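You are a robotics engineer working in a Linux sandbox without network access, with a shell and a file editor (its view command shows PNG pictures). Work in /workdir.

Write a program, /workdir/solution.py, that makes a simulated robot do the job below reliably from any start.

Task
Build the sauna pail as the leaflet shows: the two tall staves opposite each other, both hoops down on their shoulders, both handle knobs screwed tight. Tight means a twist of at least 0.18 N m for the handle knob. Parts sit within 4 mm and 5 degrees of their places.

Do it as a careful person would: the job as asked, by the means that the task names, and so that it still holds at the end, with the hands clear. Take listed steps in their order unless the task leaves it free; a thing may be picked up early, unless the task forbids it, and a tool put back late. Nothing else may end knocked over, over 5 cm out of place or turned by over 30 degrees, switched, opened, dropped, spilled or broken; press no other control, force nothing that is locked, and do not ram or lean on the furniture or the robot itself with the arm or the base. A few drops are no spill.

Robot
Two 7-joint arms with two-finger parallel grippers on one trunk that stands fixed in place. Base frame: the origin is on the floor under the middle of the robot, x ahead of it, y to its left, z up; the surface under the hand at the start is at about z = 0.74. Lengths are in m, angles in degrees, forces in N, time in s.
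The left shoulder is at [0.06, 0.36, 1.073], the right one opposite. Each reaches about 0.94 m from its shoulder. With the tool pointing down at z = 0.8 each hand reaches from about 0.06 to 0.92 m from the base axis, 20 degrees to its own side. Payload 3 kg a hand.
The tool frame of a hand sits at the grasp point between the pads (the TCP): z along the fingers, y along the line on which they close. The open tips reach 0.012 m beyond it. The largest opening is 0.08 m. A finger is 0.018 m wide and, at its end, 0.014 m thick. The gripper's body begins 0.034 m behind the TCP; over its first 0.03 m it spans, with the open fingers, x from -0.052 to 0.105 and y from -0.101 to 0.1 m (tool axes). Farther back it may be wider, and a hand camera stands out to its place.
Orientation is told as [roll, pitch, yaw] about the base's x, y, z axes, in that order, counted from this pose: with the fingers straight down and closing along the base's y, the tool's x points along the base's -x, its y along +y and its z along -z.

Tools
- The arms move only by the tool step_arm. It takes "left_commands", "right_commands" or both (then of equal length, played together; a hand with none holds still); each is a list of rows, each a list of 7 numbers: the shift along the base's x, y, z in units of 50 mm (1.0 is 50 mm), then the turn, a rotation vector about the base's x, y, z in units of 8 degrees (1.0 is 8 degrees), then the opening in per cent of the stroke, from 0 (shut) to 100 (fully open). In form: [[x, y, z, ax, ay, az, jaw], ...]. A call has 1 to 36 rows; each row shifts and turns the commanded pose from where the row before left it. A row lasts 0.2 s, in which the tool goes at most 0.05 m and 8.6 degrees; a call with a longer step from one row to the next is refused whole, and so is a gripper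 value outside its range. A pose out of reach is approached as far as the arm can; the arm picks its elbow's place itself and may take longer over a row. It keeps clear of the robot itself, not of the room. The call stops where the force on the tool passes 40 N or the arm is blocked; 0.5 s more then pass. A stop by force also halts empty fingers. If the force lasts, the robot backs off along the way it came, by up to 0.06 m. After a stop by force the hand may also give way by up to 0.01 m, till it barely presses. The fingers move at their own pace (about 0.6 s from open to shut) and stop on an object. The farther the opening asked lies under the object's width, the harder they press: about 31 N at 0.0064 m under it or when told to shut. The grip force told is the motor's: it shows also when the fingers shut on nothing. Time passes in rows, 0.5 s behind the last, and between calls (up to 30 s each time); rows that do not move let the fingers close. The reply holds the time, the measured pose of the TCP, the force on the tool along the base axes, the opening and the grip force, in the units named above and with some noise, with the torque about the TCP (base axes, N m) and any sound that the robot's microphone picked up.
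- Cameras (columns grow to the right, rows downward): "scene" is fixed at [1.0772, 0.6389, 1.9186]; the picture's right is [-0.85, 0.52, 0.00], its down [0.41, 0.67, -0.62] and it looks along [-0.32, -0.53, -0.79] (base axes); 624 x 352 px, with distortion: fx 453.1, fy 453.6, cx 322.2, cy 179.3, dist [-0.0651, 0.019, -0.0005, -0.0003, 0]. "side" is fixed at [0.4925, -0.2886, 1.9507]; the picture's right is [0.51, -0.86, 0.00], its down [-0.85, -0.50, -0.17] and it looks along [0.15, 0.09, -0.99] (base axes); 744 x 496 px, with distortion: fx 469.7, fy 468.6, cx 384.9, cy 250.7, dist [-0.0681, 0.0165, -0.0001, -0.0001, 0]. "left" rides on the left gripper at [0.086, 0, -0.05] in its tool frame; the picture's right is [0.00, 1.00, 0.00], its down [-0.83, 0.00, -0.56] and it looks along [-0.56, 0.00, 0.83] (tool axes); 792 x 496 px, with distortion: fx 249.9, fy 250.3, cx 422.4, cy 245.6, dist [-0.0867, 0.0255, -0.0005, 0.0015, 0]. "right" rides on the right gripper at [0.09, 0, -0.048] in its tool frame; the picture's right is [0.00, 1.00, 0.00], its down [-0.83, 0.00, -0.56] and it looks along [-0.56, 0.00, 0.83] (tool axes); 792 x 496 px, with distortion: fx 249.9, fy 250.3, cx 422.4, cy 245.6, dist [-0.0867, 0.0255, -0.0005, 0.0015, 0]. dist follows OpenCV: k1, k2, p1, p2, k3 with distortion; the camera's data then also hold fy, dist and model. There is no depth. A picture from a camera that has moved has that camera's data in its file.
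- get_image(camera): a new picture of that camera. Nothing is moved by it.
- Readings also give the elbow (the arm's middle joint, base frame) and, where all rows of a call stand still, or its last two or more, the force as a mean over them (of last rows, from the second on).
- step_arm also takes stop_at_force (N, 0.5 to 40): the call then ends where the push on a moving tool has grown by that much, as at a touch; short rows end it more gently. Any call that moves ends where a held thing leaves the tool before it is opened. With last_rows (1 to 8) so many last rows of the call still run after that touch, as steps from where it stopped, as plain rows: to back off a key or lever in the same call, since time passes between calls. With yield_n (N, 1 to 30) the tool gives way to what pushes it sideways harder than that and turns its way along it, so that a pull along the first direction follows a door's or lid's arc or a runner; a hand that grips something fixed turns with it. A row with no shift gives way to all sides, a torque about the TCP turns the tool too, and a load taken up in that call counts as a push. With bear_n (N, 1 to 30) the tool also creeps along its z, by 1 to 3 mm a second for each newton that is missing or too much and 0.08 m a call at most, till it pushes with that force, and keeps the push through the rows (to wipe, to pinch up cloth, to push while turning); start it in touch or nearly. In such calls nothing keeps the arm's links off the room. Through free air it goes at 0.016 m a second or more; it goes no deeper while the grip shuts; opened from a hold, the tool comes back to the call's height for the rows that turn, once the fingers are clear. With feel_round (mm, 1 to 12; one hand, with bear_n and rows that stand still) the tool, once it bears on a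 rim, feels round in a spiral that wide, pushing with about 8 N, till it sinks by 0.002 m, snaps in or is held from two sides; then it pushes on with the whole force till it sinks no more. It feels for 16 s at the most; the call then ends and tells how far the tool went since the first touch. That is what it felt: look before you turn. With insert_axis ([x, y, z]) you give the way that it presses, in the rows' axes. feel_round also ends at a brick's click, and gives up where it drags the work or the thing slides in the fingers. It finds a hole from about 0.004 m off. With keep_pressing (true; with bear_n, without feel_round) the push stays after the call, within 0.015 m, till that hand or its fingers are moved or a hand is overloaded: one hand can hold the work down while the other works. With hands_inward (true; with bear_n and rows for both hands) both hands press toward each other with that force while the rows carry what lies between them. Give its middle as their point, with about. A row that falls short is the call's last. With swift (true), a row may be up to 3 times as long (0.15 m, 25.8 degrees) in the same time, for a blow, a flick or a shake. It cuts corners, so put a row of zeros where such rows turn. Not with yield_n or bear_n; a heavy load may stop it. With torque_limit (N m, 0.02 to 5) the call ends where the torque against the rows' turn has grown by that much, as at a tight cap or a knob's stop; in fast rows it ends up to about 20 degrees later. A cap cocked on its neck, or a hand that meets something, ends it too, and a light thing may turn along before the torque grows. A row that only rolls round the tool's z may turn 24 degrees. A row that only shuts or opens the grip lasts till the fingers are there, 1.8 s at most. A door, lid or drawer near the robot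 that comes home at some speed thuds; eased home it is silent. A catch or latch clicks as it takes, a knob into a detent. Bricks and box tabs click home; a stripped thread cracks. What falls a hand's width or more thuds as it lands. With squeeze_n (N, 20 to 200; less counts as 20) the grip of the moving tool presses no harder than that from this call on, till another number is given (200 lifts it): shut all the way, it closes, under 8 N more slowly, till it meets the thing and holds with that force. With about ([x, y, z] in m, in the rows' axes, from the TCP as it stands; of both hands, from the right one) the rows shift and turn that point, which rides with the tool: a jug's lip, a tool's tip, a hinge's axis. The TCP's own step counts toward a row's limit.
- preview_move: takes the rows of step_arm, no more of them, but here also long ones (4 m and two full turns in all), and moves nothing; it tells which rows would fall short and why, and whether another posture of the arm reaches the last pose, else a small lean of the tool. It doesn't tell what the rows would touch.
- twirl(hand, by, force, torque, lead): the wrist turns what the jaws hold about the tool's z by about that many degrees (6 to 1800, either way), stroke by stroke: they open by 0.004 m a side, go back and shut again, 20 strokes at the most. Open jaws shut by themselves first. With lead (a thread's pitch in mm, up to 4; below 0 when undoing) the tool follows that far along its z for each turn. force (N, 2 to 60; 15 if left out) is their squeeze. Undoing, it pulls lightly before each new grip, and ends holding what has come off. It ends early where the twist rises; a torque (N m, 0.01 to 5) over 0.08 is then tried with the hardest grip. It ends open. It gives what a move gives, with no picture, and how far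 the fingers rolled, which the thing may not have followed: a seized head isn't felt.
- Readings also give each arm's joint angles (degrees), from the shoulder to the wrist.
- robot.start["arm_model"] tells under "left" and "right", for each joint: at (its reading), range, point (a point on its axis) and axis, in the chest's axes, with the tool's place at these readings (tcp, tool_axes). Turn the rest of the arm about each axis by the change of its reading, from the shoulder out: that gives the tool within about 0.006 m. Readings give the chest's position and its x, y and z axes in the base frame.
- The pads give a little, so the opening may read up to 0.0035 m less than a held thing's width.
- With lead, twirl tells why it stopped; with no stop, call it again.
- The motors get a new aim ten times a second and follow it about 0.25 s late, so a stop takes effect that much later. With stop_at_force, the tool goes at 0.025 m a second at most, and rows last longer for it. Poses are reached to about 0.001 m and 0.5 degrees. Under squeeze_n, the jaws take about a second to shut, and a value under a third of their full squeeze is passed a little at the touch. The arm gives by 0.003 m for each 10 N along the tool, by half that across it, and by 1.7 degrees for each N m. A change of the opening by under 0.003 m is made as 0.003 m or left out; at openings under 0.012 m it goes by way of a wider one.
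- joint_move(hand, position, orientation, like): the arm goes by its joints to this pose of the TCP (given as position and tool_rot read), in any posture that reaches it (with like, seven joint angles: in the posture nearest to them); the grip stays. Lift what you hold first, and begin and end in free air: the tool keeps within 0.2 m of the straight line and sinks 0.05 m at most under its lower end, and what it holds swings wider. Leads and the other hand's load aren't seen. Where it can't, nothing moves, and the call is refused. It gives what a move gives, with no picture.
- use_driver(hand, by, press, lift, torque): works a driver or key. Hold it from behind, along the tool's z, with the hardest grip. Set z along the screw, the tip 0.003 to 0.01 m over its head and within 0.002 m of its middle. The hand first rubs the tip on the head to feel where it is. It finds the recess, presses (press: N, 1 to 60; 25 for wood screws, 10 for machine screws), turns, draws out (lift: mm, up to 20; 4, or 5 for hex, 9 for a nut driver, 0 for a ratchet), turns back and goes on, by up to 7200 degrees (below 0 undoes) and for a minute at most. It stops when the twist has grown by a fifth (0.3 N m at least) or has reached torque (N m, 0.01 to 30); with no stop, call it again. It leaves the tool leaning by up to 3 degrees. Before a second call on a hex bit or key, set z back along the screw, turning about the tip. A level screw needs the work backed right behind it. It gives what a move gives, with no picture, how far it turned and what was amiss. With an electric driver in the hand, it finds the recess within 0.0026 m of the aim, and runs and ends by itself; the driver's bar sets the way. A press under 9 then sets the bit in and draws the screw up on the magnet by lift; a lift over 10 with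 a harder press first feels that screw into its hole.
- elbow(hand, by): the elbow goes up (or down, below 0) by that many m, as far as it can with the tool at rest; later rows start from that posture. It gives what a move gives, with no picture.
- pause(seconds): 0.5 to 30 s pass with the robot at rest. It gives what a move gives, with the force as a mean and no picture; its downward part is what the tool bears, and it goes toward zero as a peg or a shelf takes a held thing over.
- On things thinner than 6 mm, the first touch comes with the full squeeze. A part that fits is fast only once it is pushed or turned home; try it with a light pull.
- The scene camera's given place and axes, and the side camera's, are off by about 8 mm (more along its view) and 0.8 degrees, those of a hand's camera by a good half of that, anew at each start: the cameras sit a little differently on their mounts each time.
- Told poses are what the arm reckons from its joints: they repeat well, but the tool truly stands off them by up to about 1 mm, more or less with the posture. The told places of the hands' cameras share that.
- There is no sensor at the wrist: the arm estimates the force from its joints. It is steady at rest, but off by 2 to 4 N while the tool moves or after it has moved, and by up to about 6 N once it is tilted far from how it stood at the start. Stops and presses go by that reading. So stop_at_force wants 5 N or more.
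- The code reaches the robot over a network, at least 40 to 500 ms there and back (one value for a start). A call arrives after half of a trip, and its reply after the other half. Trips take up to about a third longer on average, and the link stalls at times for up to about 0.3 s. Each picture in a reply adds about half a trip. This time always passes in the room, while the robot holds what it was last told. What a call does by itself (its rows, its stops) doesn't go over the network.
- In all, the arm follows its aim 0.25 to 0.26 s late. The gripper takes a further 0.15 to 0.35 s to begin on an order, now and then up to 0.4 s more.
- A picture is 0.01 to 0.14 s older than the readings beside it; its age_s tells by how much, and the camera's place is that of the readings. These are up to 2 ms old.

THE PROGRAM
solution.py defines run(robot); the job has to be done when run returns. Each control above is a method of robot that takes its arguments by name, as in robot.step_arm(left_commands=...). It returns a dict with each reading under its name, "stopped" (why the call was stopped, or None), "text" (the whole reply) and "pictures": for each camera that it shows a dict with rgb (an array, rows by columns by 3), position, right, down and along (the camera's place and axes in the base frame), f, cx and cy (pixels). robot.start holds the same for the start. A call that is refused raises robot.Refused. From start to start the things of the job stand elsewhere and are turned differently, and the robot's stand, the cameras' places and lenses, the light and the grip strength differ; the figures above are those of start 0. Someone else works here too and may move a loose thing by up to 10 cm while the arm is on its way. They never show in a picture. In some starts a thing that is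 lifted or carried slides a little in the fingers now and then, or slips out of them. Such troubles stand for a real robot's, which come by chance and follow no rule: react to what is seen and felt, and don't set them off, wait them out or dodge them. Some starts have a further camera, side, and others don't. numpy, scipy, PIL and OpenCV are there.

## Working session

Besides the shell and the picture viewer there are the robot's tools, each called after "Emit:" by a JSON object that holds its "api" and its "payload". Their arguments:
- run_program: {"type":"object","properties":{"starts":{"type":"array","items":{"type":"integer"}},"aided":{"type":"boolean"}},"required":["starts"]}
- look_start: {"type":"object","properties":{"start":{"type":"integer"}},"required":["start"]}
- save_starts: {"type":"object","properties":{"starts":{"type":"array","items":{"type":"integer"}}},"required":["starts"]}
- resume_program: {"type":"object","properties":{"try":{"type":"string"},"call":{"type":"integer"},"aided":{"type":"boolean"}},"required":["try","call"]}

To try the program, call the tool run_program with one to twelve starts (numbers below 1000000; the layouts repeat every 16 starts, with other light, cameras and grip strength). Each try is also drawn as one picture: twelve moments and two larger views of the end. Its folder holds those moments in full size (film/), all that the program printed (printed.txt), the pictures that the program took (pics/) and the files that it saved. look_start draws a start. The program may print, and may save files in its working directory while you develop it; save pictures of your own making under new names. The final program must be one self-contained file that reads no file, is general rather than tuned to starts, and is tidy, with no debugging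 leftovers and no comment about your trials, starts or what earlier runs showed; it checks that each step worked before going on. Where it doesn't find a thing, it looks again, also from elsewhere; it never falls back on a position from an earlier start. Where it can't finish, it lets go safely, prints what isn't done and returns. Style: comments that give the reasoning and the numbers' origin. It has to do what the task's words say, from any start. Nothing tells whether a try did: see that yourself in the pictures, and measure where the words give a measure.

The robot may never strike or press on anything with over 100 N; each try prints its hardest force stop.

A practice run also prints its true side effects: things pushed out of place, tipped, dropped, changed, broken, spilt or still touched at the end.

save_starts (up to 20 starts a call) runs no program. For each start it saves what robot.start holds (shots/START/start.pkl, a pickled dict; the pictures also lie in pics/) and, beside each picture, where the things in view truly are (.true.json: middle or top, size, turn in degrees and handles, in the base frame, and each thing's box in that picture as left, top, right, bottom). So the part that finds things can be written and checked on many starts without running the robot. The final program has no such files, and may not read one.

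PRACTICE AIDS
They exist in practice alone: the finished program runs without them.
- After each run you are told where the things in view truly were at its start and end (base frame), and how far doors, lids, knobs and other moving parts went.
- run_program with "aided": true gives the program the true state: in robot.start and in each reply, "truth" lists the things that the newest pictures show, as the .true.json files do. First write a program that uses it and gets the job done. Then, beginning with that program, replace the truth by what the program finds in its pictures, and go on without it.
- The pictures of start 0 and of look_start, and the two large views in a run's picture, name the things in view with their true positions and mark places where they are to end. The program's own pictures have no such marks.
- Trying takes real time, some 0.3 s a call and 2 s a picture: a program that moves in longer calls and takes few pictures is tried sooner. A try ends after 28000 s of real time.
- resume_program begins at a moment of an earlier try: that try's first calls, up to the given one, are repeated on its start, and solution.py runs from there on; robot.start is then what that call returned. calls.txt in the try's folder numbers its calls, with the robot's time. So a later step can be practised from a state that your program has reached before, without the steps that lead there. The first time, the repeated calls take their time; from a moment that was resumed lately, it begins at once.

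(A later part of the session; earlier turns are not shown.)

```bash
cd /workdir; ls dev dev/src; wc -l dev/src/*; cat dev/src/10_geometry.py dev/src/20_kit.py
```

```text
dev:
base.py
build.py
cal0.py
cal1.py
cal2.py
corrL0.npy
corrR0.npy
corrR0b.npy
debug.py
e1.py
e2.py
ed.py
geo.py
kin.py
lg.sh
lib.py
m1.py
m2.py
m3.py
m4.py
m5.py
m6.py
m7.py
m8.py
m_feel.py
m_slide.py
mock.py
old_job.txt
ov.py
pfit.py
reg.py
shapefit.py
shapefit2.py
show.py
src
src_v1
src_v2
src_v3
src_v4
t1.py
t10.py
t11.py
t12.py
t13.py
t14.py
t15.py
t2.py
t3.py
t4.py
t5.py
t6.py
t7.py
t8.py
t9.py

dev/src:
10_geometry.py
20_kit.py
30_vision.py
40_arm.py
50_bench.py
60_job.py
90_run.py
  250 dev/src/10_geometry.py
   89 dev/src/20_kit.py
  325 dev/src/30_vision.py
  184 dev/src/40_arm.py
  341 dev/src/50_bench.py
  544 dev/src/60_job.py
   12 dev/src/90_run.py
 1745 total
import itertools
from collections import namedtuple
from contextlib import suppress

import cv2
import numpy as np
from scipy.spatial import ConvexHull
from scipy.spatial.transform import Rotation

# ------------------------------------------------------------------ frames
# Poses are 4 x 4 matrices in the base frame, lengths in m, angles in degrees.

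TOLERANCE, TURN_TOLERANCE = 0.004, 5.0  # the task's
UP = np.array([0.0, 0.0, 1.0])
FINGERS_DOWN = np.diag([-1.0, 1.0, -1.0, 1.0])  # the tool's axes at zero roll, pitch and yaw


def frame(position=(0, 0, 0), yaw=0.0, pitch=0.0, roll=0.0):
    pose = np.eye(4)
    pose[:3, :3] = Rotation.from_euler("xyz", [roll, pitch, yaw], degrees=True).as_matrix()
    pose[:3, 3] = position
    return pose


def tool(position, yaw=0.0, lean=0.0, roll=0.0):
    """A tool pose. It leans about the closing line; below 0 the camera's side is the low one."""
    return frame(position, yaw, lean, roll) @ FINGERS_DOWN


def tool_angles(pose):
    """Yaw, lean and roll, as tool() takes them."""
    return Rotation.from_matrix((pose @ FINGERS_DOWN)[:3, :3]).as_euler("xyz", degrees=True)[::-1]


def upright(pose):
    """The tool pose with the same closing line that leans least."""
    across = pose[:3, 1]
    down = unit(across * across[2] - UP)
    pose = pose.copy()
    pose[:3, :3] = np.array([np.cross(across, down), across, down]).T
    return pose


def backed(pose, by):
    """The tool pose as nearly straight above as the fingers can slide off what is between them."""
    return shifted(pose, -by * upright(pose)[:3, 2])


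def inverse(pose):
    back = np.eye(4)
    back[:3, :3] = pose[:3, :3].T
    back[:3, 3] = -pose[:3, :3].T @ pose[:3, 3]
    return back


def carry(pose, points):
    return np.asarray(points, float) @ pose[:3, :3].T + pose[:3, 3]


def shifted(pose, by):
    pose = pose.copy()
    pose[:3, 3] += by
    return pose


def placed(pose, position):
    return shifted(pose, position - pose[:3, 3])


def twist(step):
    """The pose of a small step: a shift in m, then a rotation vector in radians."""
    pose = np.eye(4)
    pose[:3, :3] = Rotation.from_rotvec(step[3:]).as_matrix()
    pose[:3, 3] = step[:3]
    return pose


def unit(vectors):
    return vectors / (np.linalg.norm(vectors, axis=-1, keepdims=True) + 1e-12)


def heading(angle):
    return np.array([np.cos(np.radians(angle)), np.sin(np.radians(angle)), 0.0])


def bearing(vector):
    return np.degrees(np.arctan2(vector[1], vector[0]))


def wrap(angle, period=360.0):
    return (angle + period / 2) % period - period / 2


def yaw_of(pose):
    return bearing(pose[:3, 0])


def tilt_of(pose):
    return np.degrees(np.arccos(np.clip(pose[2, 2], -1, 1)))


def apart(a, b):
    """Distance and angle between two poses."""
    turn = Rotation.from_matrix(a[:3, :3] @ b[:3, :3].T).magnitude()
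    return np.linalg.norm(a[:3, 3] - b[:3, 3]), np.degrees(turn)


# ------------------------------------------------------------------ solids
# One model of each thing serves both to find it in pictures and to keep clear of it.

def prism(outline, low, high):
    return [(x, y, z) for x, y in outline for z in (low, high)]


def box(xs, ys, zs):
    return list(itertools.product(xs, ys, zs))


def circle(radius, count=48, x=0.0, y=0.0):
    return [(x + radius * c, y + radius * s) for c, s, _ in map(heading, np.arange(count) * 360 / count)]


class Shape:
    """A union of convex solids, each given by its corners. Holes are (anticlockwise outline,
    height) on a face that looks up; only their rims are modelled."""

    def __init__(self, solids, holes=(), spacing=0.004):
        self.solids = [np.array(corners, float) for corners in solids]
        planes, edges = [], []
        for corners in self.solids:
            hull = ConvexHull(corners)
            _, first = np.unique(np.round(hull.equations, 5) + 0.0, axis=0, return_index=True)
            planes.append(hull.equations[first])
            for face, others in enumerate(hull.neighbors):
                for k, other in enumerate(others):
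                    sides = hull.equations[[face, other], :3]
                    if face < other and sides[0] @ sides[1] < 0.9999:
                        edges.append((*corners[np.delete(hull.simplices[face], k)], *sides, False))
        for outline, z in holes:
            rim = np.c_[outline, np.full(len(outline), z)]
            for a, b in zip(rim, np.roll(rim, -1, axis=0)):
                edges.append((a, b, UP, unit(np.cross(UP, b - a)), True))
        samples = []
        for a, b, one, two, hole in edges:
            count = max(1, round(np.linalg.norm(b - a) / spacing))
            samples += [np.r_[a + (b - a) * (k + 0.5) / count, unit(b - a), one, two, hole]
                        for k in range(count)]
        samples = np.array(samples)
        self.points, self.tangents, self.one, self.two = (samples[:, k:k + 3] for k in (0, 3, 6, 9))
        self.hole = samples[:, 12] > 0
        self.planes = np.vstack(planes).astype(np.float32)
        self.starts = np.cumsum([0] + [len(p) for p in planes[:-1]])
        self.corners = np.vstack(self.solids)
        self.low, self.high = self.corners.min(axis=0), self.corners.max(axis=0)
        self.box = np.array(box(*zip(self.low, self.high)))
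        dense = np.vstack([self.corners, self.points])
        self.skin = dense[np.unique(np.round(dense / 0.004), axis=0, return_index=True)[1]]

    def distance(self, points):
        """How far each point lies outside; a lower bound, and exact in front of a face."""
        beyond = points.astype(np.float32) @ self.planes[:, :3].T + self.planes[:, 3]
        return np.maximum.reduceat(beyond, self.starts, axis=1).min(axis=1)

    def nearest(self, points, within):
        points = points[((points > self.low - within) & (points < self.high + within)).all(axis=1)]
        return min(within, float(self.distance(points).min())) if len(points) else within

    def first_hit(self, origin, rays):
        """The multiple of each ray at which it meets the shape; infinite where it passes by."""
        hits = np.full(len(rays), np.inf)
        ends = (np.array([self.low, self.high]) - origin)[:, None] / np.where(rays == 0, 1e-9, rays)
        near = ends.min(axis=0).max(axis=1) <= ends.max(axis=0).min(axis=1)
        rate = (rays[near] @ self.planes[:, :3].T).astype(np.float32)
        rate[rate == 0] = 1e-9
        at = -(self.planes[:, :3] @ origin + self.planes[:, 3]).astype(np.float32) / rate
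        enter = np.maximum.reduceat(np.where(rate < 0, at, -np.inf), self.starts, axis=1)
        leave = np.minimum.reduceat(np.where(rate > 0, at, np.inf), self.starts, axis=1)
        hits[near] = np.where((enter < leave) & (enter > 0), enter, np.inf).min(axis=1)
        return hits


class Place:
    """A pose that counts from a parent, if it has one: a thing to sit in or on, or a hand."""

    def __init__(self, local, parent=None):
        self.local, self.parent = local, parent

    @property
    def pose(self):
        return self.local if self.parent is None else self.parent.pose @ self.local

    @pose.setter
    def pose(self, pose):
        local = pose.copy() if self.parent is None else inverse(self.parent.pose) @ pose
        local[:3, :3] = Rotation.from_matrix(local[:3, :3]).as_matrix()  # or rounding errors would build up
        self.local = local

    @property
    def position(self):
        return self.pose[:3, 3]


class Thing(Place):
    def __init__(self, name, shape, local, parent=None):
        super().__init__(local, parent)
        self.name, self.shape = name, shape

    @property
    def place(self):
        return Place(self.local, self.parent)

    @place.setter
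    def place(self, place):
        self.local, self.parent = place.local, place.parent

    def excess(self, seat):
        """How far its highest-standing corner is over where it would be on the seat."""
        return (carry(self.pose, self.shape.corners) - carry(seat.pose, self.shape.corners))[:, 2].max()

    def rests_on(self, seat):
        shift, turn = apart(self.pose, seat.pose)
        return max(shift, self.excess(seat)) < TOLERANCE and turn < TURN_TOLERANCE


class Room:
    """Some things as they stand now, to try many poses against."""

    def __init__(self, things):
        self.things = list(things)
        self.poses = [thing.pose for thing in self.things]
        boxes = np.array([carry(p, t.shape.box) for t, p in zip(self.things, self.poses)]).reshape(-1, 8, 3)
        self.low, self.high = boxes.min(axis=1), boxes.max(axis=1)

    def gaps(self, bodies, within=0.03):
        """For each thing, the free space to the nearest of the (shape, pose) pairs, up to `within`."""
        gaps = np.full(len(self.things), within)
        for shape, pose in bodies:
            corners = carry(pose, shape.corners)
            near = (self.low - within < corners.max(axis=0)) & (self.high + within > corners.min(axis=0))
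            for k in np.flatnonzero(near.all(axis=1)):
                other, between = self.things[k].shape, inverse(self.poses[k]) @ pose
                gaps[k] = min(gaps[k], other.nearest(carry(between, shape.skin), within),
                              shape.nearest(carry(inverse(between), other.skin), within))
        return gaps

    def first_hit(self, origin, rays):
        hits = np.full(len(rays), np.inf)
        for thing, pose in zip(self.things, self.poses):
            hits = np.minimum(hits, thing.shape.first_hit(carry(inverse(pose), origin), rays @ pose[:3, :3]))
        return hits


# ------------------------------------------------------------------ the kit
# The parts' own dimensions, measured on close pictures of them; good to about 0.5 mm.

TABLE = 0.74
TABLE_TOP = np.array([(0.52, -0.85), (1.1, 0.45)])  # its near right and far left corner
BOTTOM_HEIGHT = 0.028
SLOT_RADIUS = 0.0795  # of the twelve slots, and so of the tenons, studs and the bar's holes
TENON = 0.020
SHOULDERS, STAVE_HEIGHT, NECK_HEIGHT, STUD_HEIGHT = (0.0305, 0.0905), 0.125, 0.195, 0.218  # above the tenon
RACK_HEIGHT, RACK_ROWS, RACK_PITCH = 0.027, 0.066, 0.053
LINER_RADIUS, LINER_HEIGHT = 0.071, 0.139
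BAR_HEIGHT, KNOB_HEIGHT = 0.014, 0.020


def on_table(pose):
    return frame((*pose[:2, 3], TABLE), yaw_of(pose))


def stave_shape(tall):
    """The origin is where the tenon meets the body; x points out of the pail."""

    def section(radius, z):
        # A twelfth of the ring, less 0.6 mm a side, flat on the inside.
        half = 15 - np.degrees(0.0006 / radius)
        arc = [radius * heading(a) + [-SLOT_RADIUS, 0, z] for a in np.linspace(-half, half, 5)]
        return arc + box([-0.0054], (-0.0194, 0.0194), [z])

    def step(radius, low, high, chamfer):
        return section(radius, low) + section(radius, high - 1.8 * chamfer) + section(radius - chamfer, high)

    tenon = box((-0.0046, 0.0046), (-0.0127, 0.0127), (0.001, 0.0034 - TENON)) + box((-0.003, 0.003), (-0.011, 0.011), [-TENON])
    body = [step(0.0945, 0, SHOULDERS[0], 0.001), step(0.0902, 0.028, SHOULDERS[1], 0.001), step(0.0862, 0.088, STAVE_HEIGHT, 0.0032)]
    return Shape([tenon] + body + NECK.solids * tall)


def tube(radius, wall, height, count):
    outer, inner = circle(radius, count), circle(radius - wall, count)
    return [prism([outer[k - 1], outer[k], inner[k - 1], inner[k]], 0, height) for k in range(count)]


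def hoop_shape(radius, height):
    """The two ears lie along x."""
    ears = [box((s * (radius - 0.001), s * (radius + 0.018)), (-0.0068, 0.0068), (0, height)) for s in (-1, 1)]
    return Shape(tube(radius, 0.002, height, 48) + ears, spacing=0.006)


def knob_shape():
    """Three pairs of lobes, one of them along x, on a brass collar."""
    solids = [prism(circle(0.009, 16), 0, 0.0065)]
    for axis in (0, 60, 120):
        solids.append([0.009 * heading(axis + end) + radius * heading(axis + end + a) + z * UP
                       for end in (0, 180) for a in range(-75, 76, 30)
                       for radius, z in ((0.0062, 0.0062), (0.0062, 0.0181), (0.0043, KNOB_HEIGHT))])
    return Shape(solids, [(circle(0.0034, 16), KNOB_HEIGHT)])


SLOTS = [frame(SLOT_RADIUS * heading(30 * k) + BOTTOM_HEIGHT * UP, 30 * k) for k in range(12)]
RACK_SLOTS = [frame((row * RACK_ROWS, (k - 2.5) * RACK_PITCH, RACK_HEIGHT)) for row in (0.5, -0.5) for k in range(6)]
SLOT_OUTLINE = [(0.0049, -0.0134, 0), (0.0049, 0.0134, 0), (-0.0049, 0.0134, 0), (-0.0049, -0.0134, 0)]

NECK = Shape([box((-0.0054, 0.0046), (-0.0166, 0.0166), [0.119]) + box((-0.0054, 0.0046), (-0.0126, 0.0126), [NECK_HEIGHT]),
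              prism(circle(0.003, 10), NECK_HEIGHT - 0.001, STUD_HEIGHT - 0.001) + prism(circle(0.0022, 10), NECK_HEIGHT, STUD_HEIGHT)])
SHORT, TALL = stave_shape(False), stave_shape(True)
BOTTOM = Shape([prism(circle(0.095, 72), 0, BOTTOM_HEIGHT)],
               [(carry(slot, SLOT_OUTLINE)[:, :2], BOTTOM_HEIGHT) for slot in SLOTS])
RACK = Shape([box((-0.0513, 0.0513), (-0.1588, 0.1588), (0, RACK_HEIGHT))],
             [(carry(slot, SLOT_OUTLINE)[:, :2], RACK_HEIGHT) for slot in RACK_SLOTS], spacing=0.006)
WIDE_HOOP, NARROW_HOOP = hoop_shape(0.093, 0.024), hoop_shape(0.089, 0.014)
LINER = Shape(tube(LINER_RADIUS, 0.003, LINER_HEIGHT, 36) + [prism(circle(0.069, 12), 0, 0.003)], spacing=0.008)
BAR = Shape([box((-0.097, 0.097), (-0.013, 0.013), (0, BAR_HEIGHT))],
            [(circle(0.0041, 16, x), BAR_HEIGHT) for x in (-SLOT_RADIUS, SLOT_RADIUS)])
KNOB = knob_shape()

# The hand in its tool frame, after the robot's description and the hands' pictures of each other.
HAND = Shape([box((-0.020, 0.020), (-0.102, 0.102), [-0.035]) + box((-0.032, 0.032), (-0.102, 0.102), (-0.085, -0.1)),
              box((-0.053, -0.02), (-0.018, 0.018), (-0.047, -0.085)),  # plug
              box([0.025], (-0.008, 0.008), (-0.08, -0.1)) + box([0.085], (-0.008, 0.008), (-0.062, -0.082)),  # stalk
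              [(x, y, z) for x, z in ((0.074, -0.062), (0.096, -0.044), (0.112, -0.066), (0.09, -0.085))
               for y in (-0.013, 0.013)],  # camera
              prism(circle(0.045, 12), -0.1, -0.155),  # flange
              prism(circle(0.03, 8, -0.048, -0.048) + circle(0.04, 8), -0.108, -0.14)], spacing=0.006)
# One finger, with its pad's face at y = 0.
FINGER = Shape([box((-0.009, 0.009), (0, 0.009), [0.0115]) + box((-0.009, 0.009), (0, 0.014), (0.004, -0.011)),
                box((-0.009, 0.009), (0.007, 0.015), [-0.002]) + box((-0.0105, 0.0105), (0.002, 0.028), [-0.036])])
# Round the wrist's centre: x points to the flange, or to the elbow; y is the axis of joint 6.
WRIST = Shape([box((-0.05, 0.135), (-0.055, 0.055), (-0.056, 0.082))], spacing=0.02)
FOREARM = Shape([box((-0.055, 0.38), (-0.06, 0.13), (-0.055, 0.055))], spacing=0.02)
```

```bash
cd /workdir; cat dev/src/30_vision.py
```

```text
# ------------------------------------------------------------------ vision
# Things are found roughly by their colour against the blue table, then exactly by laying their
# model's outline on the edges in the pictures.

class View:
    """One picture of a hand's camera."""

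    def __init__(self, picture, arm):
        self.arm, self.lens = arm, picture
        self.told, self.tool = camera_pose(picture), arm.pose
        self.hand = [Thing("hand", shape, pose) for shape, pose in arm.hand_bodies(arm.pose, arm.width)]
        self.rgb = cv2.GaussianBlur(picture["rgb"].astype(np.float32), (0, 0), 0.7)
        self.carved = None

    @property
    def pose(self):
        return self.told @ self.arm.mount

    def project(self, points):
        """Pixels (column, row) of points in the base frame, by OpenCV's lens model."""
        local = carry(inverse(self.pose), points)
        x, y = np.moveaxis(np.clip(local[..., :2] / np.maximum(local[..., 2:], 1e-3), -3, 3), -1, 0)
        k1, k2, p1, p2, k3 = self.lens["dist"]
        r2 = x * x + y * y
        gain = 1 + r2 * (k1 + r2 * (k2 + r2 * k3))
        return np.stack([self.lens["f"] * (x * gain + 2 * p1 * x * y + p2 * (r2 + 2 * x * x)) + self.lens["cx"],
                         self.lens["fy"] * (y * gain + 2 * p2 * x * y + p1 * (r2 + 2 * y * y)) + self.lens["cy"]], -1)

    def shows(self, points):
        """Which points are in the picture, short of its border and of the gripper's body, which
        fills the last tenth of the rows."""
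        pixels = self.project(points)
        rows, columns = self.rgb.shape[:2]
        ahead = carry(inverse(self.pose), points)[..., 2] > 0.02
        return ahead & (pixels > 6).all(axis=-1) & (pixels < (columns - 6, rows - 6)).all(axis=-1)

    def outline(self, group, things):
        """The visible samples of the group's outlines and hole rims: point, tangent, outward
        direction, and what lies beyond (TABLE_BEYOND...)."""
        eye, found = self.pose[:3, 3], []
        for thing in group:
            shape, pose = thing.shape, self.pose_of(thing)
            rays = shape.points - carry(inverse(pose), eye)
            front = [(rays * side).sum(axis=1) < 0 for side in (shape.one, shape.two)]
            keep = np.where(shape.hole, front[0], front[0] != front[1])
            outward = unit(np.cross(shape.tangents, rays))
            outward *= np.sign((outward * (shape.one + shape.two)).sum(axis=1))[:, None]
            outward[shape.hole] = shape.two[shape.hole]
            kind = np.where(shape.hole, HOLE_BEYOND, LIGHT_BEYOND if shape is LINER else TABLE_BEYOND)
            found.append(np.c_[carry(pose, shape.points), shape.tangents @ pose[:3, :3].T, outward @ pose[:3, :3].T, kind][keep])
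        found = np.vstack(found)
        found = found[self.shows(found[:, :3])]
        # Rays that pass beside a sample tell whether it is hidden and what it stands against, then
        # whether it borders on a mere crack, and last whether it only just peeps out from behind something.
        others = [t for t in things if t not in group]
        for among, aside, least in ((things, 0.0006, 0.006), (things, 0.0025, 0.006), (others, -0.002, -0.001)):
            room = Room([Thing(t.name, t.shape, self.pose_of(t)) for t in among] + self.hand)
            rays, hole = found[:, :3] + aside * found[:, 6:9] - eye, found[:, 9] == HOLE_BEYOND
            beyond = (room.first_hit(eye, rays) - 1) * np.linalg.norm(rays, axis=1)
            if aside > 0:
                landing = eye[:2] + rays[:, :2] * (TABLE - eye[2]) / np.minimum(rays[:, 2:], -1e-6)
                free = np.isinf(beyond) & ((landing > TABLE_TOP[0]) & (landing < TABLE_TOP[1])).all(axis=1)
                found[~(free | hole), 9] = THING_BEYOND
            found = found[beyond > np.where(hole, -0.001, least)]
        # An edge that is seen end on gets no more say than the pixels that it covers.
        found = found[np.unique(self.project(found[:, :3]) // 2, axis=0, return_index=True)[1]]
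        return found[:, :3], found[:, 3:6], found[:, 6:9], found[:, 9].astype(int)

    def pose_of(self, thing):
        """Where a thing is in this picture: a held one has moved on with the hand since."""
        return self.tool @ thing.local if thing.parent is self.arm else thing.pose

    def edges(self, points, tangents, outward, kind, reach):
        """Seeks the edge within `reach` across each sample. Gives how far off it lies (px), how
        the sample's pixel follows its point (px per m), and the edge's contrast."""
        pixels = self.project(points)
        along = unit(self.project(points + 1e-4 * tangents) - pixels)
        across = np.c_[-along[:, 1], along[:, 0]]
        slope = np.stack([((self.project(points + step) - pixels) * across).sum(axis=1)
                          for step in 1e-4 * np.eye(3)], axis=1) / 1e-4
        sense = np.sign((slope * outward).sum(axis=1))[:, None]
        across, slope = across * sense, slope * sense
        step = np.maximum(np.linalg.norm(slope, axis=1) * reach, 2.0) / 10
        offsets = step[:, None] * np.arange(-11, 12)
        half = np.maximum(step, 1.0)[:, None]
        inner, outer = (sample(self.rgb, pixels[:, None] + (offsets + s * half)[..., None] * across[:, None])
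                        for s in (-1, 1))
        change = outer - inner
        # From wood to the table the colour turns bluer, which it doesn't to a shaded face.
        # A hole is simply darker, and whatever lies round the black liner is lighter or bluer.
        light = np.linalg.norm(inner[..., ::2], axis=2).mean(axis=1, keepdims=True) + 10
        bluer = (outer[..., 2] * inner[..., 0] - inner[..., 2] * outer[..., 0]) / light + 0.1 * change[..., 2]
        contrast = np.choose(kind[:, None], [bluer, -0.5 * change[..., 0], 0.3 * np.linalg.norm(change, axis=2),
                                             change.mean(axis=2) + np.abs(change[..., 2] - change[..., 0])])
        middle = contrast[:, 1:-1]
        peaks = (middle >= contrast[:, :-2]) & (middle > contrast[:, 2:])
        best = np.argmax(peaks * middle * np.exp(-0.005 * np.arange(-10, 11) ** 2), axis=1)
        each = np.arange(len(best))
        a, b, c = (contrast[each, best + k] for k in range(3))
        off = step * (best - 10 + np.clip(0.5 * (a - c) / np.minimum(a - 2 * b + c, -1e-6), -0.5, 0.5))
        return off, slope, b * peaks[each, best]

    def materials(self):
        """Per pixel, from 0 to 1: not the table (or hidden by the hand), wood or copper, black."""
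        if self.carved is None:
            # The table is the bluest thing at its height; its colour takes out the camera's cast.
            spots = np.dstack([GRID, np.full(GRID.shape[:2], TABLE)])[::8, ::8]
            red, _, blue = sample(self.rgb, self.project(spots))[self.shows(spots)].T + 5
            ratio = np.percentile(blue / red, 80)
            light = np.median(blue[blue / red > 0.95 * ratio])
            red, blue = self.rgb[..., 0] * ratio / 1.36, self.rgb[..., 2]
            hue = (blue - red) / (blue + red + 20)  # 0.14 on the table, 0 on grey, under -0.15 on wood
            warm, dark = np.clip((-0.06 - hue) / 0.1, 0, 1), np.clip((0.55 - blue / light) / 0.15, 0, 1)
            solid, black = np.maximum(np.clip((0.08 - hue) / 0.05, 0, 1), dark), dark * (1 - warm)
            self.carved = cv2.dilate(np.dstack([solid, warm, black]).astype(np.float32), np.ones((3, 3)))
            for part in self.hand:
                corners = carry(part.pose, part.shape.skin)
                self.paint(self.carved, corners[self.shows(corners)], (1, 0, 0), 7)
        return self.carved

    def paint(self, image, corners, colour, margin):
        """Fills the convex outline of the corners, and so many pixels round it."""
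        if self.shows(corners).any():
            hull = cv2.convexHull(self.project(corners).astype(np.int32))
            cv2.fillConvexPoly(image, hull, colour)
            cv2.polylines(image, [hull], True, colour, 2 * margin + 1)

    def surprise(self, things, material):
        """Per pixel: 1 where that material shows beside all these things, -2 where the table shows."""
        like = self.materials()[..., material].copy()
        for thing in things:
            for solid in thing.shape.solids:
                self.paint(like, carry(thing.pose, solid), 0, 2)
        return cv2.GaussianBlur(like - 2 * (1 - self.materials()[..., 0]), (0, 0), 1)

    def wood_in(self, stave, things):
        """Of the rays that would meet the stave and nothing else, how many find wood, and how many don't.
        Wood has at most 0.6 of its red in blue, the walls and the hand 0.9 or more."""
        eye, rays = self.pose[:3, 3], RAYS @ self.pose[:3, :3].T
        rays = rays[np.isfinite(Room([stave]).first_hit(eye, rays)) & self.shows(eye + rays)]
        rays = rays[np.isinf(Room([t for t in things if t is not stave] + self.hand).first_hit(eye, rays))]
        pixels = self.project(eye + rays).round().astype(int)
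        red, _, blue = self.rgb[pixels[:, 1], pixels[:, 0]].T
        return np.bincount(blue > 0.75 * red, minlength=2)


TABLE_BEYOND, HOLE_BEYOND, THING_BEYOND, LIGHT_BEYOND = range(4)
WARM, BLACK = 1, 2
FAINT = 5.0  # grey levels; the cameras' grain stays under this
RAYS = np.array(box(np.arange(-0.5, 0.5, 0.012), np.arange(-1, 0.85, 0.012), [1]))  # 3 px apart, up the picture's middle


def camera_pose(picture):
    pose = frame(picture["position"])
    pose[:3, :3] = Rotation.from_matrix(np.array([picture[k] for k in ("right", "down", "along")]).T).as_matrix()
    return pose


def sample(image, pixels, outside=0):
    pixels = pixels.astype(np.float32)
    return cv2.remap(image, pixels[..., 0], pixels[..., 1], cv2.INTER_LINEAR, borderValue=outside)


def spread(shift, turn):
    """How far a pose may be off, as one standard deviation: three shifts in mm, three turns in degrees."""
    return np.r_[np.array(shift) / 1000, np.radians(turn)]


STANDING = spread((10, 10, 0.5), (0.1, 0.1, 10))
MOUNT = spread((8, 8, 8), (0.5, 0.5, 0.5))  # after the robot's description


def fit(thing, views, things, freedom=STANDING, reach=0.004, pivot=None, calibrate=False):
    """Moves the thing, with what rests on it, till its outline lies on the pictures' edges. It turns
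    about the pivot (else its own origin). With `calibrate` the camera's mount is fitted too."""
    group = [t for t in things if thing in (t, t.parent)]
    pivot = thing.pose if pivot is None else pivot
    scale = np.r_[freedom, MOUNT if calibrate else []]
    total = np.zeros(len(scale))

    def levers(points, slope, about):
        return np.c_[slope @ about[:3, :3], np.cross(points - about[:3, 3], slope) @ about[:3, :3]]

    for now in np.geomspace(reach, 0.001, 3 + int(reach / 0.002)):
        rows, offs, weights, widths = [], [], [], []
        for view in views:
            points, tangents, outward, kind = view.outline(group, things)
            if len(points):
                off, slope, contrast = view.edges(points, tangents, outward, kind, now)
                rows.append(np.c_[levers(points, slope, pivot), -levers(points, slope, view.pose)][:, :len(scale)])
                offs.append(off)
                weights.append(np.clip(contrast / FAINT - 1, 0, 1) * np.where(kind == THING_BEYOND, 0.4, 1))
                widths.append(np.maximum(0.5, np.linalg.norm(slope, axis=1) * now / 4))
        if not rows:
            return
        rows, offs, weights, widths = (np.concatenate(a) for a in (rows, offs, weights, widths))
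        rows = rows * scale
        # Neighbouring samples share their errors: all count as no more than 80 independent ones.
        weights = weights * min(1, 80 * len(views) / (weights.sum() + 1e-9))
        step = np.zeros(len(scale))
        for _ in range(12):
            weighted = rows.T * (weights / (widths ** 2 + (offs - rows @ step) ** 2))  # Cauchy's weights
            step = np.linalg.solve(weighted @ rows + np.eye(len(scale)), weighted @ offs - total)
        total += step
        step = step * scale
        thing.pose = pivot @ twist(step[:6]) @ inverse(pivot) @ thing.pose
        pivot = pivot @ twist(step[:6])
        if calibrate:
            views[0].arm.mount = views[0].arm.mount @ twist(step[6:])


def match(group, views, things):
    """The share of the group's visible outline that has an edge on it, and the number of samples.
    Edges against other things count less, as they may be faint, or be the other thing's."""
    good = count = 0
    for view in views:
        points, tangents, outward, kind = view.outline(group, things)
        if len(points):
            off, slope, contrast = view.edges(points, tangents, outward, kind, 0.002)
            found = (np.abs(off) < np.maximum(1.5, 0.0012 * np.linalg.norm(slope, axis=1))) & (contrast > 1.5 * FAINT)
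            weights = np.where(kind == THING_BEYOND, 0.25, 1)
            good += weights @ found
            count += weights.sum()
    return good / max(count, 1), count


CELL = 0.002
GRID = np.stack(np.meshgrid(np.arange(0.35, 1.1, CELL), np.arange(-0.85, 0.55, CELL), indexing="ij"), axis=-1)


def filled(views, points, material):
    """For each point, how surely no picture shows the table through it, and how surely it is then
    filled by that material."""
    solid, like = 1.0, 0.0
    for view in views:
        values = sample(view.materials(), np.where(view.shows(points)[..., None], view.project(points), -9), (1, 0, 0))
        solid, like = np.minimum(solid, values[..., 0]), np.maximum(like, values[..., material])
    return solid, solid * like


def bare_table(views, things):
    """The cells of GRID that have nothing on them but these things, and lie 12 mm from all else."""
    points = np.dstack([GRID, np.full(GRID.shape[:2], TABLE)])
    bare = (filled(views, points, WARM)[0] < 0.5) | inside(things, points + 0.002 * UP, 0.012)
    bare = cv2.morphologyEx(bare.astype(np.uint8), cv2.MORPH_CLOSE, np.ones((15, 15)))  # what they hide
    return cv2.erode(bare, np.ones((13, 13)), borderValue=0)


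def candidates(group, views, material, yaws, others, count=4):
    """The likeliest poses of a group on the table, as it would stand if turned by one of the yaws
    and shifted. Two level cuts through it are matched against what the pictures leave filled."""
    origin = group[0].position * (1, 1, 0)
    corners = np.vstack([carry(t.pose, t.shape.corners) for t in group]) - origin
    size = int(np.linalg.norm(corners[:, :2], axis=1).max() / CELL) + 9
    patch = CELL * (np.moveaxis(np.indices((2 * size + 1,) * 2), 0, -1) - size)
    shadow = np.zeros(patch.shape[:2], np.uint8)
    for thing in group:
        for solid in thing.shape.solids:
            cells = np.round((carry(thing.pose, solid) - origin)[:, 1::-1] / CELL + size).astype(np.int32)
            cv2.fillConvexPoly(shadow, cv2.convexHull(cells), 1)
    away = cv2.distanceTransform(1 - shadow, cv2.DIST_L2, 3) * CELL
    ring = (away > 0.004) & (away < 0.014)
    scores, pairs = 0, []
    for share in (0.3, 0.9):
        z = TABLE + share * (corners[:, 2].max() - TABLE)
        points = np.dstack([GRID, np.full(GRID.shape[:2], z)])
        cut = inside(group, np.dstack([patch, np.full(patch.shape[:2], z)]) + origin, 0.0012)
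        solid, like = filled(views, points, material) * ~inside(others, points, 0.003)
        pairs += [(like, cut / cut.sum()), (solid, ring / -ring.sum())]
    for seen, template in pairs:
        turned = (cv2.warpAffine(template, cv2.getRotationMatrix2D((size, size), yaw, 1), template.shape) for yaw in yaws)
        scores = scores + np.array([cv2.filter2D(seen.astype(np.float32), -1, t) for t in turned])
    best, poses = scores.max(axis=0), []
    for _ in range(count):
        cell = np.unravel_index(best.argmax(), best.shape)
        if best[cell] < 0.2:  # a perfect match makes 2
            break
        poses.append(frame((*GRID[cell], 0), yaws[scores[:, cell[0], cell[1]].argmax()]) @ shifted(group[0].pose, -origin))
        best[np.linalg.norm(GRID - GRID[cell], axis=2) < 0.025] = 0
    return poses


def fallen_candidates(thing, views, material, others, top, count=12):
    """The likeliest poses of a thing that may lie or lean anyhow: where it accounts for most of what
    the others don't. Random poses are tried, and the best 60 are shaken ever more finely."""
    surprises = [view.surprise(others, material) for view in views]
    random = np.random.default_rng(0)
    middle = thing.shape.skin.mean(axis=0)
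    body = random.choice(thing.shape.skin, 80) - middle
    radii = np.sqrt(body.var(axis=0).sum() - body.var(axis=0))  # of gyration, about its three axes

    def score(points):
        total = sum(sample(surprise, view.project(points)) for view, surprise in zip(views, surprises))
        return np.where((points[..., 2] < TABLE - 0.002) | inside(others, points, -0.002), -len(views), total)

    def rate(turns, places):
        return score(body @ turns.transpose(0, 2, 1) + places[:, None]).mean(axis=1)

    cells = GRID[::4, ::4][top[::4, ::4] > 0]
    spots = np.array([np.c_[cells, np.full(len(cells), TABLE + z)] for z in np.arange(0.005, 0.25, 0.01)])
    spots = spots.reshape(-1, 3)[np.argsort(-score(spots).ravel())[:200]]
    turns = Rotation.from_quat(random.normal(size=(12000, 4))).as_matrix()
    places = random.choice(spots, len(turns)) - (turns @ random.choice(body, len(turns))[..., None])[..., 0]
    best = np.argsort(-rate(turns, places))[:60]
    for size in np.geomspace(0.02, 0.0015, 30):
        shake = size * random.normal(size=(60 * 30, 6)) * random.random((60 * 30, 1))
        shake[::30] = 0
        turns = np.repeat(turns[best], 30, axis=0) @ Rotation.from_rotvec(shake[:, 3:] / radii).as_matrix()
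        places = np.repeat(places[best], 30, axis=0) + shake[:, :3]
        rates = rate(turns, places)
        best = 30 * np.arange(60) + rates.reshape(60, 30).argmax(axis=1)
    best = sorted(best, key=lambda k: -rates[k])[:count]
    return [shifted(twist(np.r_[-turns[k] @ middle, Rotation.from_matrix(turns[k]).as_rotvec()]), places[k]) for k in best if rates[k] > 0]


def inside(things, points, margin):
    flat, found = points.reshape(-1, 3), np.zeros(points[..., 0].size, bool)
    for thing in things:
        local = carry(inverse(thing.pose), flat)
        near = ((local > thing.shape.low - margin) & (local < thing.shape.high + margin)).all(axis=1)
        if near.any():
            found[near] |= thing.shape.distance(local[near]) < margin
    return found.reshape(points.shape[:-1])
```

```bash
cd /workdir; cat dev/src/40_arm.py
```

```text
# ------------------------------------------------------------------ the arms

class Trouble(Exception):
    """A step did not go as it should."""


Posture = namedtuple("Posture", "last_joint swivel stretch elbow bodies")
# Lengths of a row, which lasts 0.2 s. The arm stops 0.25 s late and gives 3 mm for each 10 N,
# so at the NEAR pace even a rigid thing met by surprise takes less than 100 N.
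FREE, NEAR, FINE = 0.04, 0.014, 0.005
ROW_TURN = 8.0
STROKE = 0.08
EMPTY = 0.001  # an opening of half the thinnest wall


def coordinates(pose, near_yaw):
    """A tool's position, yaw, lean and roll, with the yaw within half a turn of the given one."""
    yaw, lean, roll = tool_angles(pose)
    return np.r_[pose[:3, 3], near_yaw + wrap(yaw - near_yaw), lean, roll]


def pose_at(point):
    return tool(point[:3], *point[3:])


def line(start, end, pace, turn=ROW_TURN):
    """The coordinates for each row on the straight way from the start's to the end's."""
    change = end - start
    rows = max(np.linalg.norm(change[:3]) / pace, np.hypot(abs(change[3]) + abs(change[5]), change[4]) / turn)
    # It sets off and arrives gently, since the arm lags behind its aim and would cut corners.
    steps = np.array([0.3, 0.7] + [1] * (int(rows) - 1) + [0.7, 0.3] if rows >= 1 else [0.5, 0.5])
    return list(start + np.outer(np.cumsum(steps) / steps.sum(), change)) if rows > 0.01 else []


class Arm:
    def __init__(self, robot, name):
        self.robot, self.name = robot, name
        self.held = self.lost = self.grip = None
        self.grasp = None  # the held thing's pose in the tool frame, as it was taken or as it last slid
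        self.in_sight = False  # whether the last picture agreed with that
        self.source = self.target = None  # the held thing's places: where it was, where it is to go
        self.opening = STROKE
        self.calibrated = False
        self.mount = np.eye(4)  # how the camera truly sits, counted from its told place
        self.read(robot.start)
        self.camera = inverse(self.pose) @ camera_pose(robot.start["pictures"][name])

        model = robot.start["arm_model"][name]
        chest = frame(robot.start["chest position"])
        chest[:3, :3] = np.transpose(robot.start["chest axes"])
        points, axes = np.array(model["point"]), np.array(model["axis"])
        tool_axes = np.array(model["tool_axes"])
        shoulder, elbow, wrist = points[[0, 3, 4]]
        self.shoulder = carry(chest, shoulder)
        self.upper_arm, self.forearm = np.linalg.norm(elbow - shoulder), np.linalg.norm(wrist - elbow)
        self.crook = np.arccos(abs(axes[4] @ unit(elbow - wrist)))  # the elbow lies off the forearm's axis
        # Where the wrist's centre lies in the tool frame, for each value of the last joint.
        self.sense = np.sign(axes[6] @ tool_axes[2])
        self.last_joint = np.arange(model["range"][6][0] + 5, model["range"][6][1] - 4, 2.0)
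        turns = np.outer(-self.sense * (self.last_joint - model["at"][6]), UP)
        self.wrists = Rotation.from_rotvec(turns, degrees=True).apply(tool_axes @ (wrist - model["tcp"]))

    def read(self, reply):
        roll, pitch, yaw = reply[self.name + "_tool_rot"]
        self.pose = tool(reply[self.name + "_position"], yaw, pitch, roll)
        self.width = reply[self.name + "_gripper_width"]
        self.twist = reply[self.name + "_moment"][2]
        self.joints = reply[self.name + "_joint angles"]
        self.elbow = np.array(reply[self.name + "_elbow"])
        return reply

    @property
    def position(self):
        return self.pose[:3, 3]

    @property
    def here(self):
        return coordinates(self.pose, 0)

    def posture(self, pose, last_joint=None):
        """How the arm would stand for this tool pose with the elbow as high as it can be, or None.
        Where either end of the last joint's range would do, a rough value for it tells which."""
        back = -pose[:3, 2]
        wrist = carry(pose, self.wrists)
        inward = unit((self.wrists * (1, 1, 0)) @ pose[:3, :3].T)
        stretch = np.linalg.norm(self.shoulder - wrist, axis=1)
        home = unit(self.shoulder - wrist)
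        corner = np.arccos(np.clip((stretch ** 2 + self.forearm ** 2 - self.upper_arm ** 2)
                                   / (2 * stretch * self.forearm), -1, 1))
        # The forearm's axis lies on a cone round the line to the shoulder, and square to joint 6.
        a, b = (home * inward).sum(axis=1), home @ back
        meet = np.cos(corner + self.crook) / np.hypot(a, b)
        rise = np.arctan2(b, a) + np.arccos(np.clip(meet, -1, 1))
        axis = np.cos(rise)[:, None] * inward + np.sin(rise)[:, None] * back
        bulge, top = (unit(v - (v * home).sum(axis=1)[:, None] * home) for v in (axis, UP))
        swivel = np.degrees(np.arccos(np.clip((bulge * top).sum(axis=1), -1, 1)))
        # 7 mm short of the straight arm; joint 6 ends at a rise of -89 and 123 degrees.
        valid = (stretch < self.upper_arm + self.forearm - 0.007) & (meet < 0.995) & (rise > -1.4) & (rise < 2.0)
        valid &= (swivel < 60) & (last_joint is None or np.abs(self.last_joint - last_joint) < 150)
        if not valid.any():
            return None
        k = np.argmin(np.where(valid, swivel, np.inf))
        hinge = np.cross(back, -inward[k])
        links = []
        for shape, x in ((WRIST, -inward[k]), (FOREARM, axis[k])):
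            link = frame(wrist[k])
            link[:3, :3] = np.array([x, hinge, np.cross(x, hinge)]).T
            links.append((shape, link))
        elbow = wrist[k] + self.forearm * (np.cos(corner[k]) * home[k] + np.sin(corner[k]) * bulge[k])
        return Posture(self.last_joint[k], swivel[k], stretch[k], elbow, links)

    def postures(self, poses):
        """A posture for each pose, all with the last joint at the same end of its range, or None."""
        free = list(itertools.takewhile(bool, map(self.posture, poses)))
        if len(free) < len(poses):
            return None
        joints = [posture.last_joint for posture in free]
        if np.ptp(joints) < 150:
            return free
        ends = [[self.posture(pose, end) for pose in poses] for end in (min(joints), max(joints))]
        return min(filter(all, ends), key=lambda postures: max(p.swivel for p in postures), default=None)

    @staticmethod
    def hand_bodies(pose, opening):
        return [(HAND, pose)] + [(FINGER, pose @ frame(yaw=side) @ frame((0, opening / 2, 0))) for side in (0, 180)]

    def path(self, legs):
        """Straight lines through (pose, pace) pairs, each with the shorter turn."""
        points = [self.here]
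        for pose, pace in legs:
            points += line(points[-1], coordinates(pose, points[-1][3]), pace)
        return points

    def rows(self, path):
        """Rows for step_arm along a path that begins where the tool is."""
        poses = [pose_at(point) for point in path]
        return [[*map(float, (b[:3, 3] - a[:3, 3]) / 0.05),
                 *map(float, Rotation.from_matrix(b[:3, :3] @ a[:3, :3].T).as_rotvec(degrees=True) / 8),
                 100 * self.opening / STROKE] for a, b in zip(poses, poses[1:])]

    def step(self, rows, **options):
        """Plays the rows and tells why they stopped short, if they did."""
        for k in range(0, len(rows), 36):
            reply = self.read(self.robot.step_arm(**{self.name + "_commands": rows[k:k + 36]}, **options))
            if self.held is not None and (self.width < EMPTY or "left the tool" in str(reply["stopped"])):
                self.lose()
            if reply["stopped"]:
                return reply["stopped"]
        return None

    def lose(self):
        self.lost, self.held = self.held, None
        self.lost.place = Place(on_table(self.lost.pose))
        raise Trouble(f"the {self.lost.name} is not in the fingers")

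    def still(self, count):
        return [[0] * 6 + [100 * self.opening / STROKE]] * count

    def move(self, path, rest=0):
        """A move through free air."""
        stopped = self.step(self.rows(path) + self.still(rest))
        if stopped:
            raise Trouble(f"the {self.name} arm was stopped: {stopped}")
        shift, turn = apart(self.pose, pose_at(path[-1]))
        if shift > 0.008 or turn > 5:
            raise Trouble(f"the {self.name} arm fell short")

    def go(self, *legs, rest=0):
        self.move(self.path(legs), rest)

    def touch(self, *poses, force=8):
        """A slow move that ends early on contact: as a rule at twice the force reading's error."""
        self.step(self.rows(self.path([(pose, FINE) for pose in poses])), stop_at_force=force)

    def set_opening(self, opening):
        self.opening = opening
        self.step(self.still(2))

    def look(self):
        picture = self.robot.get_image(camera=self.name)["pictures"][self.name]
        self.pose = camera_pose(picture) @ inverse(self.camera)  # the newest reading of the tool
        return View(picture, self)
```

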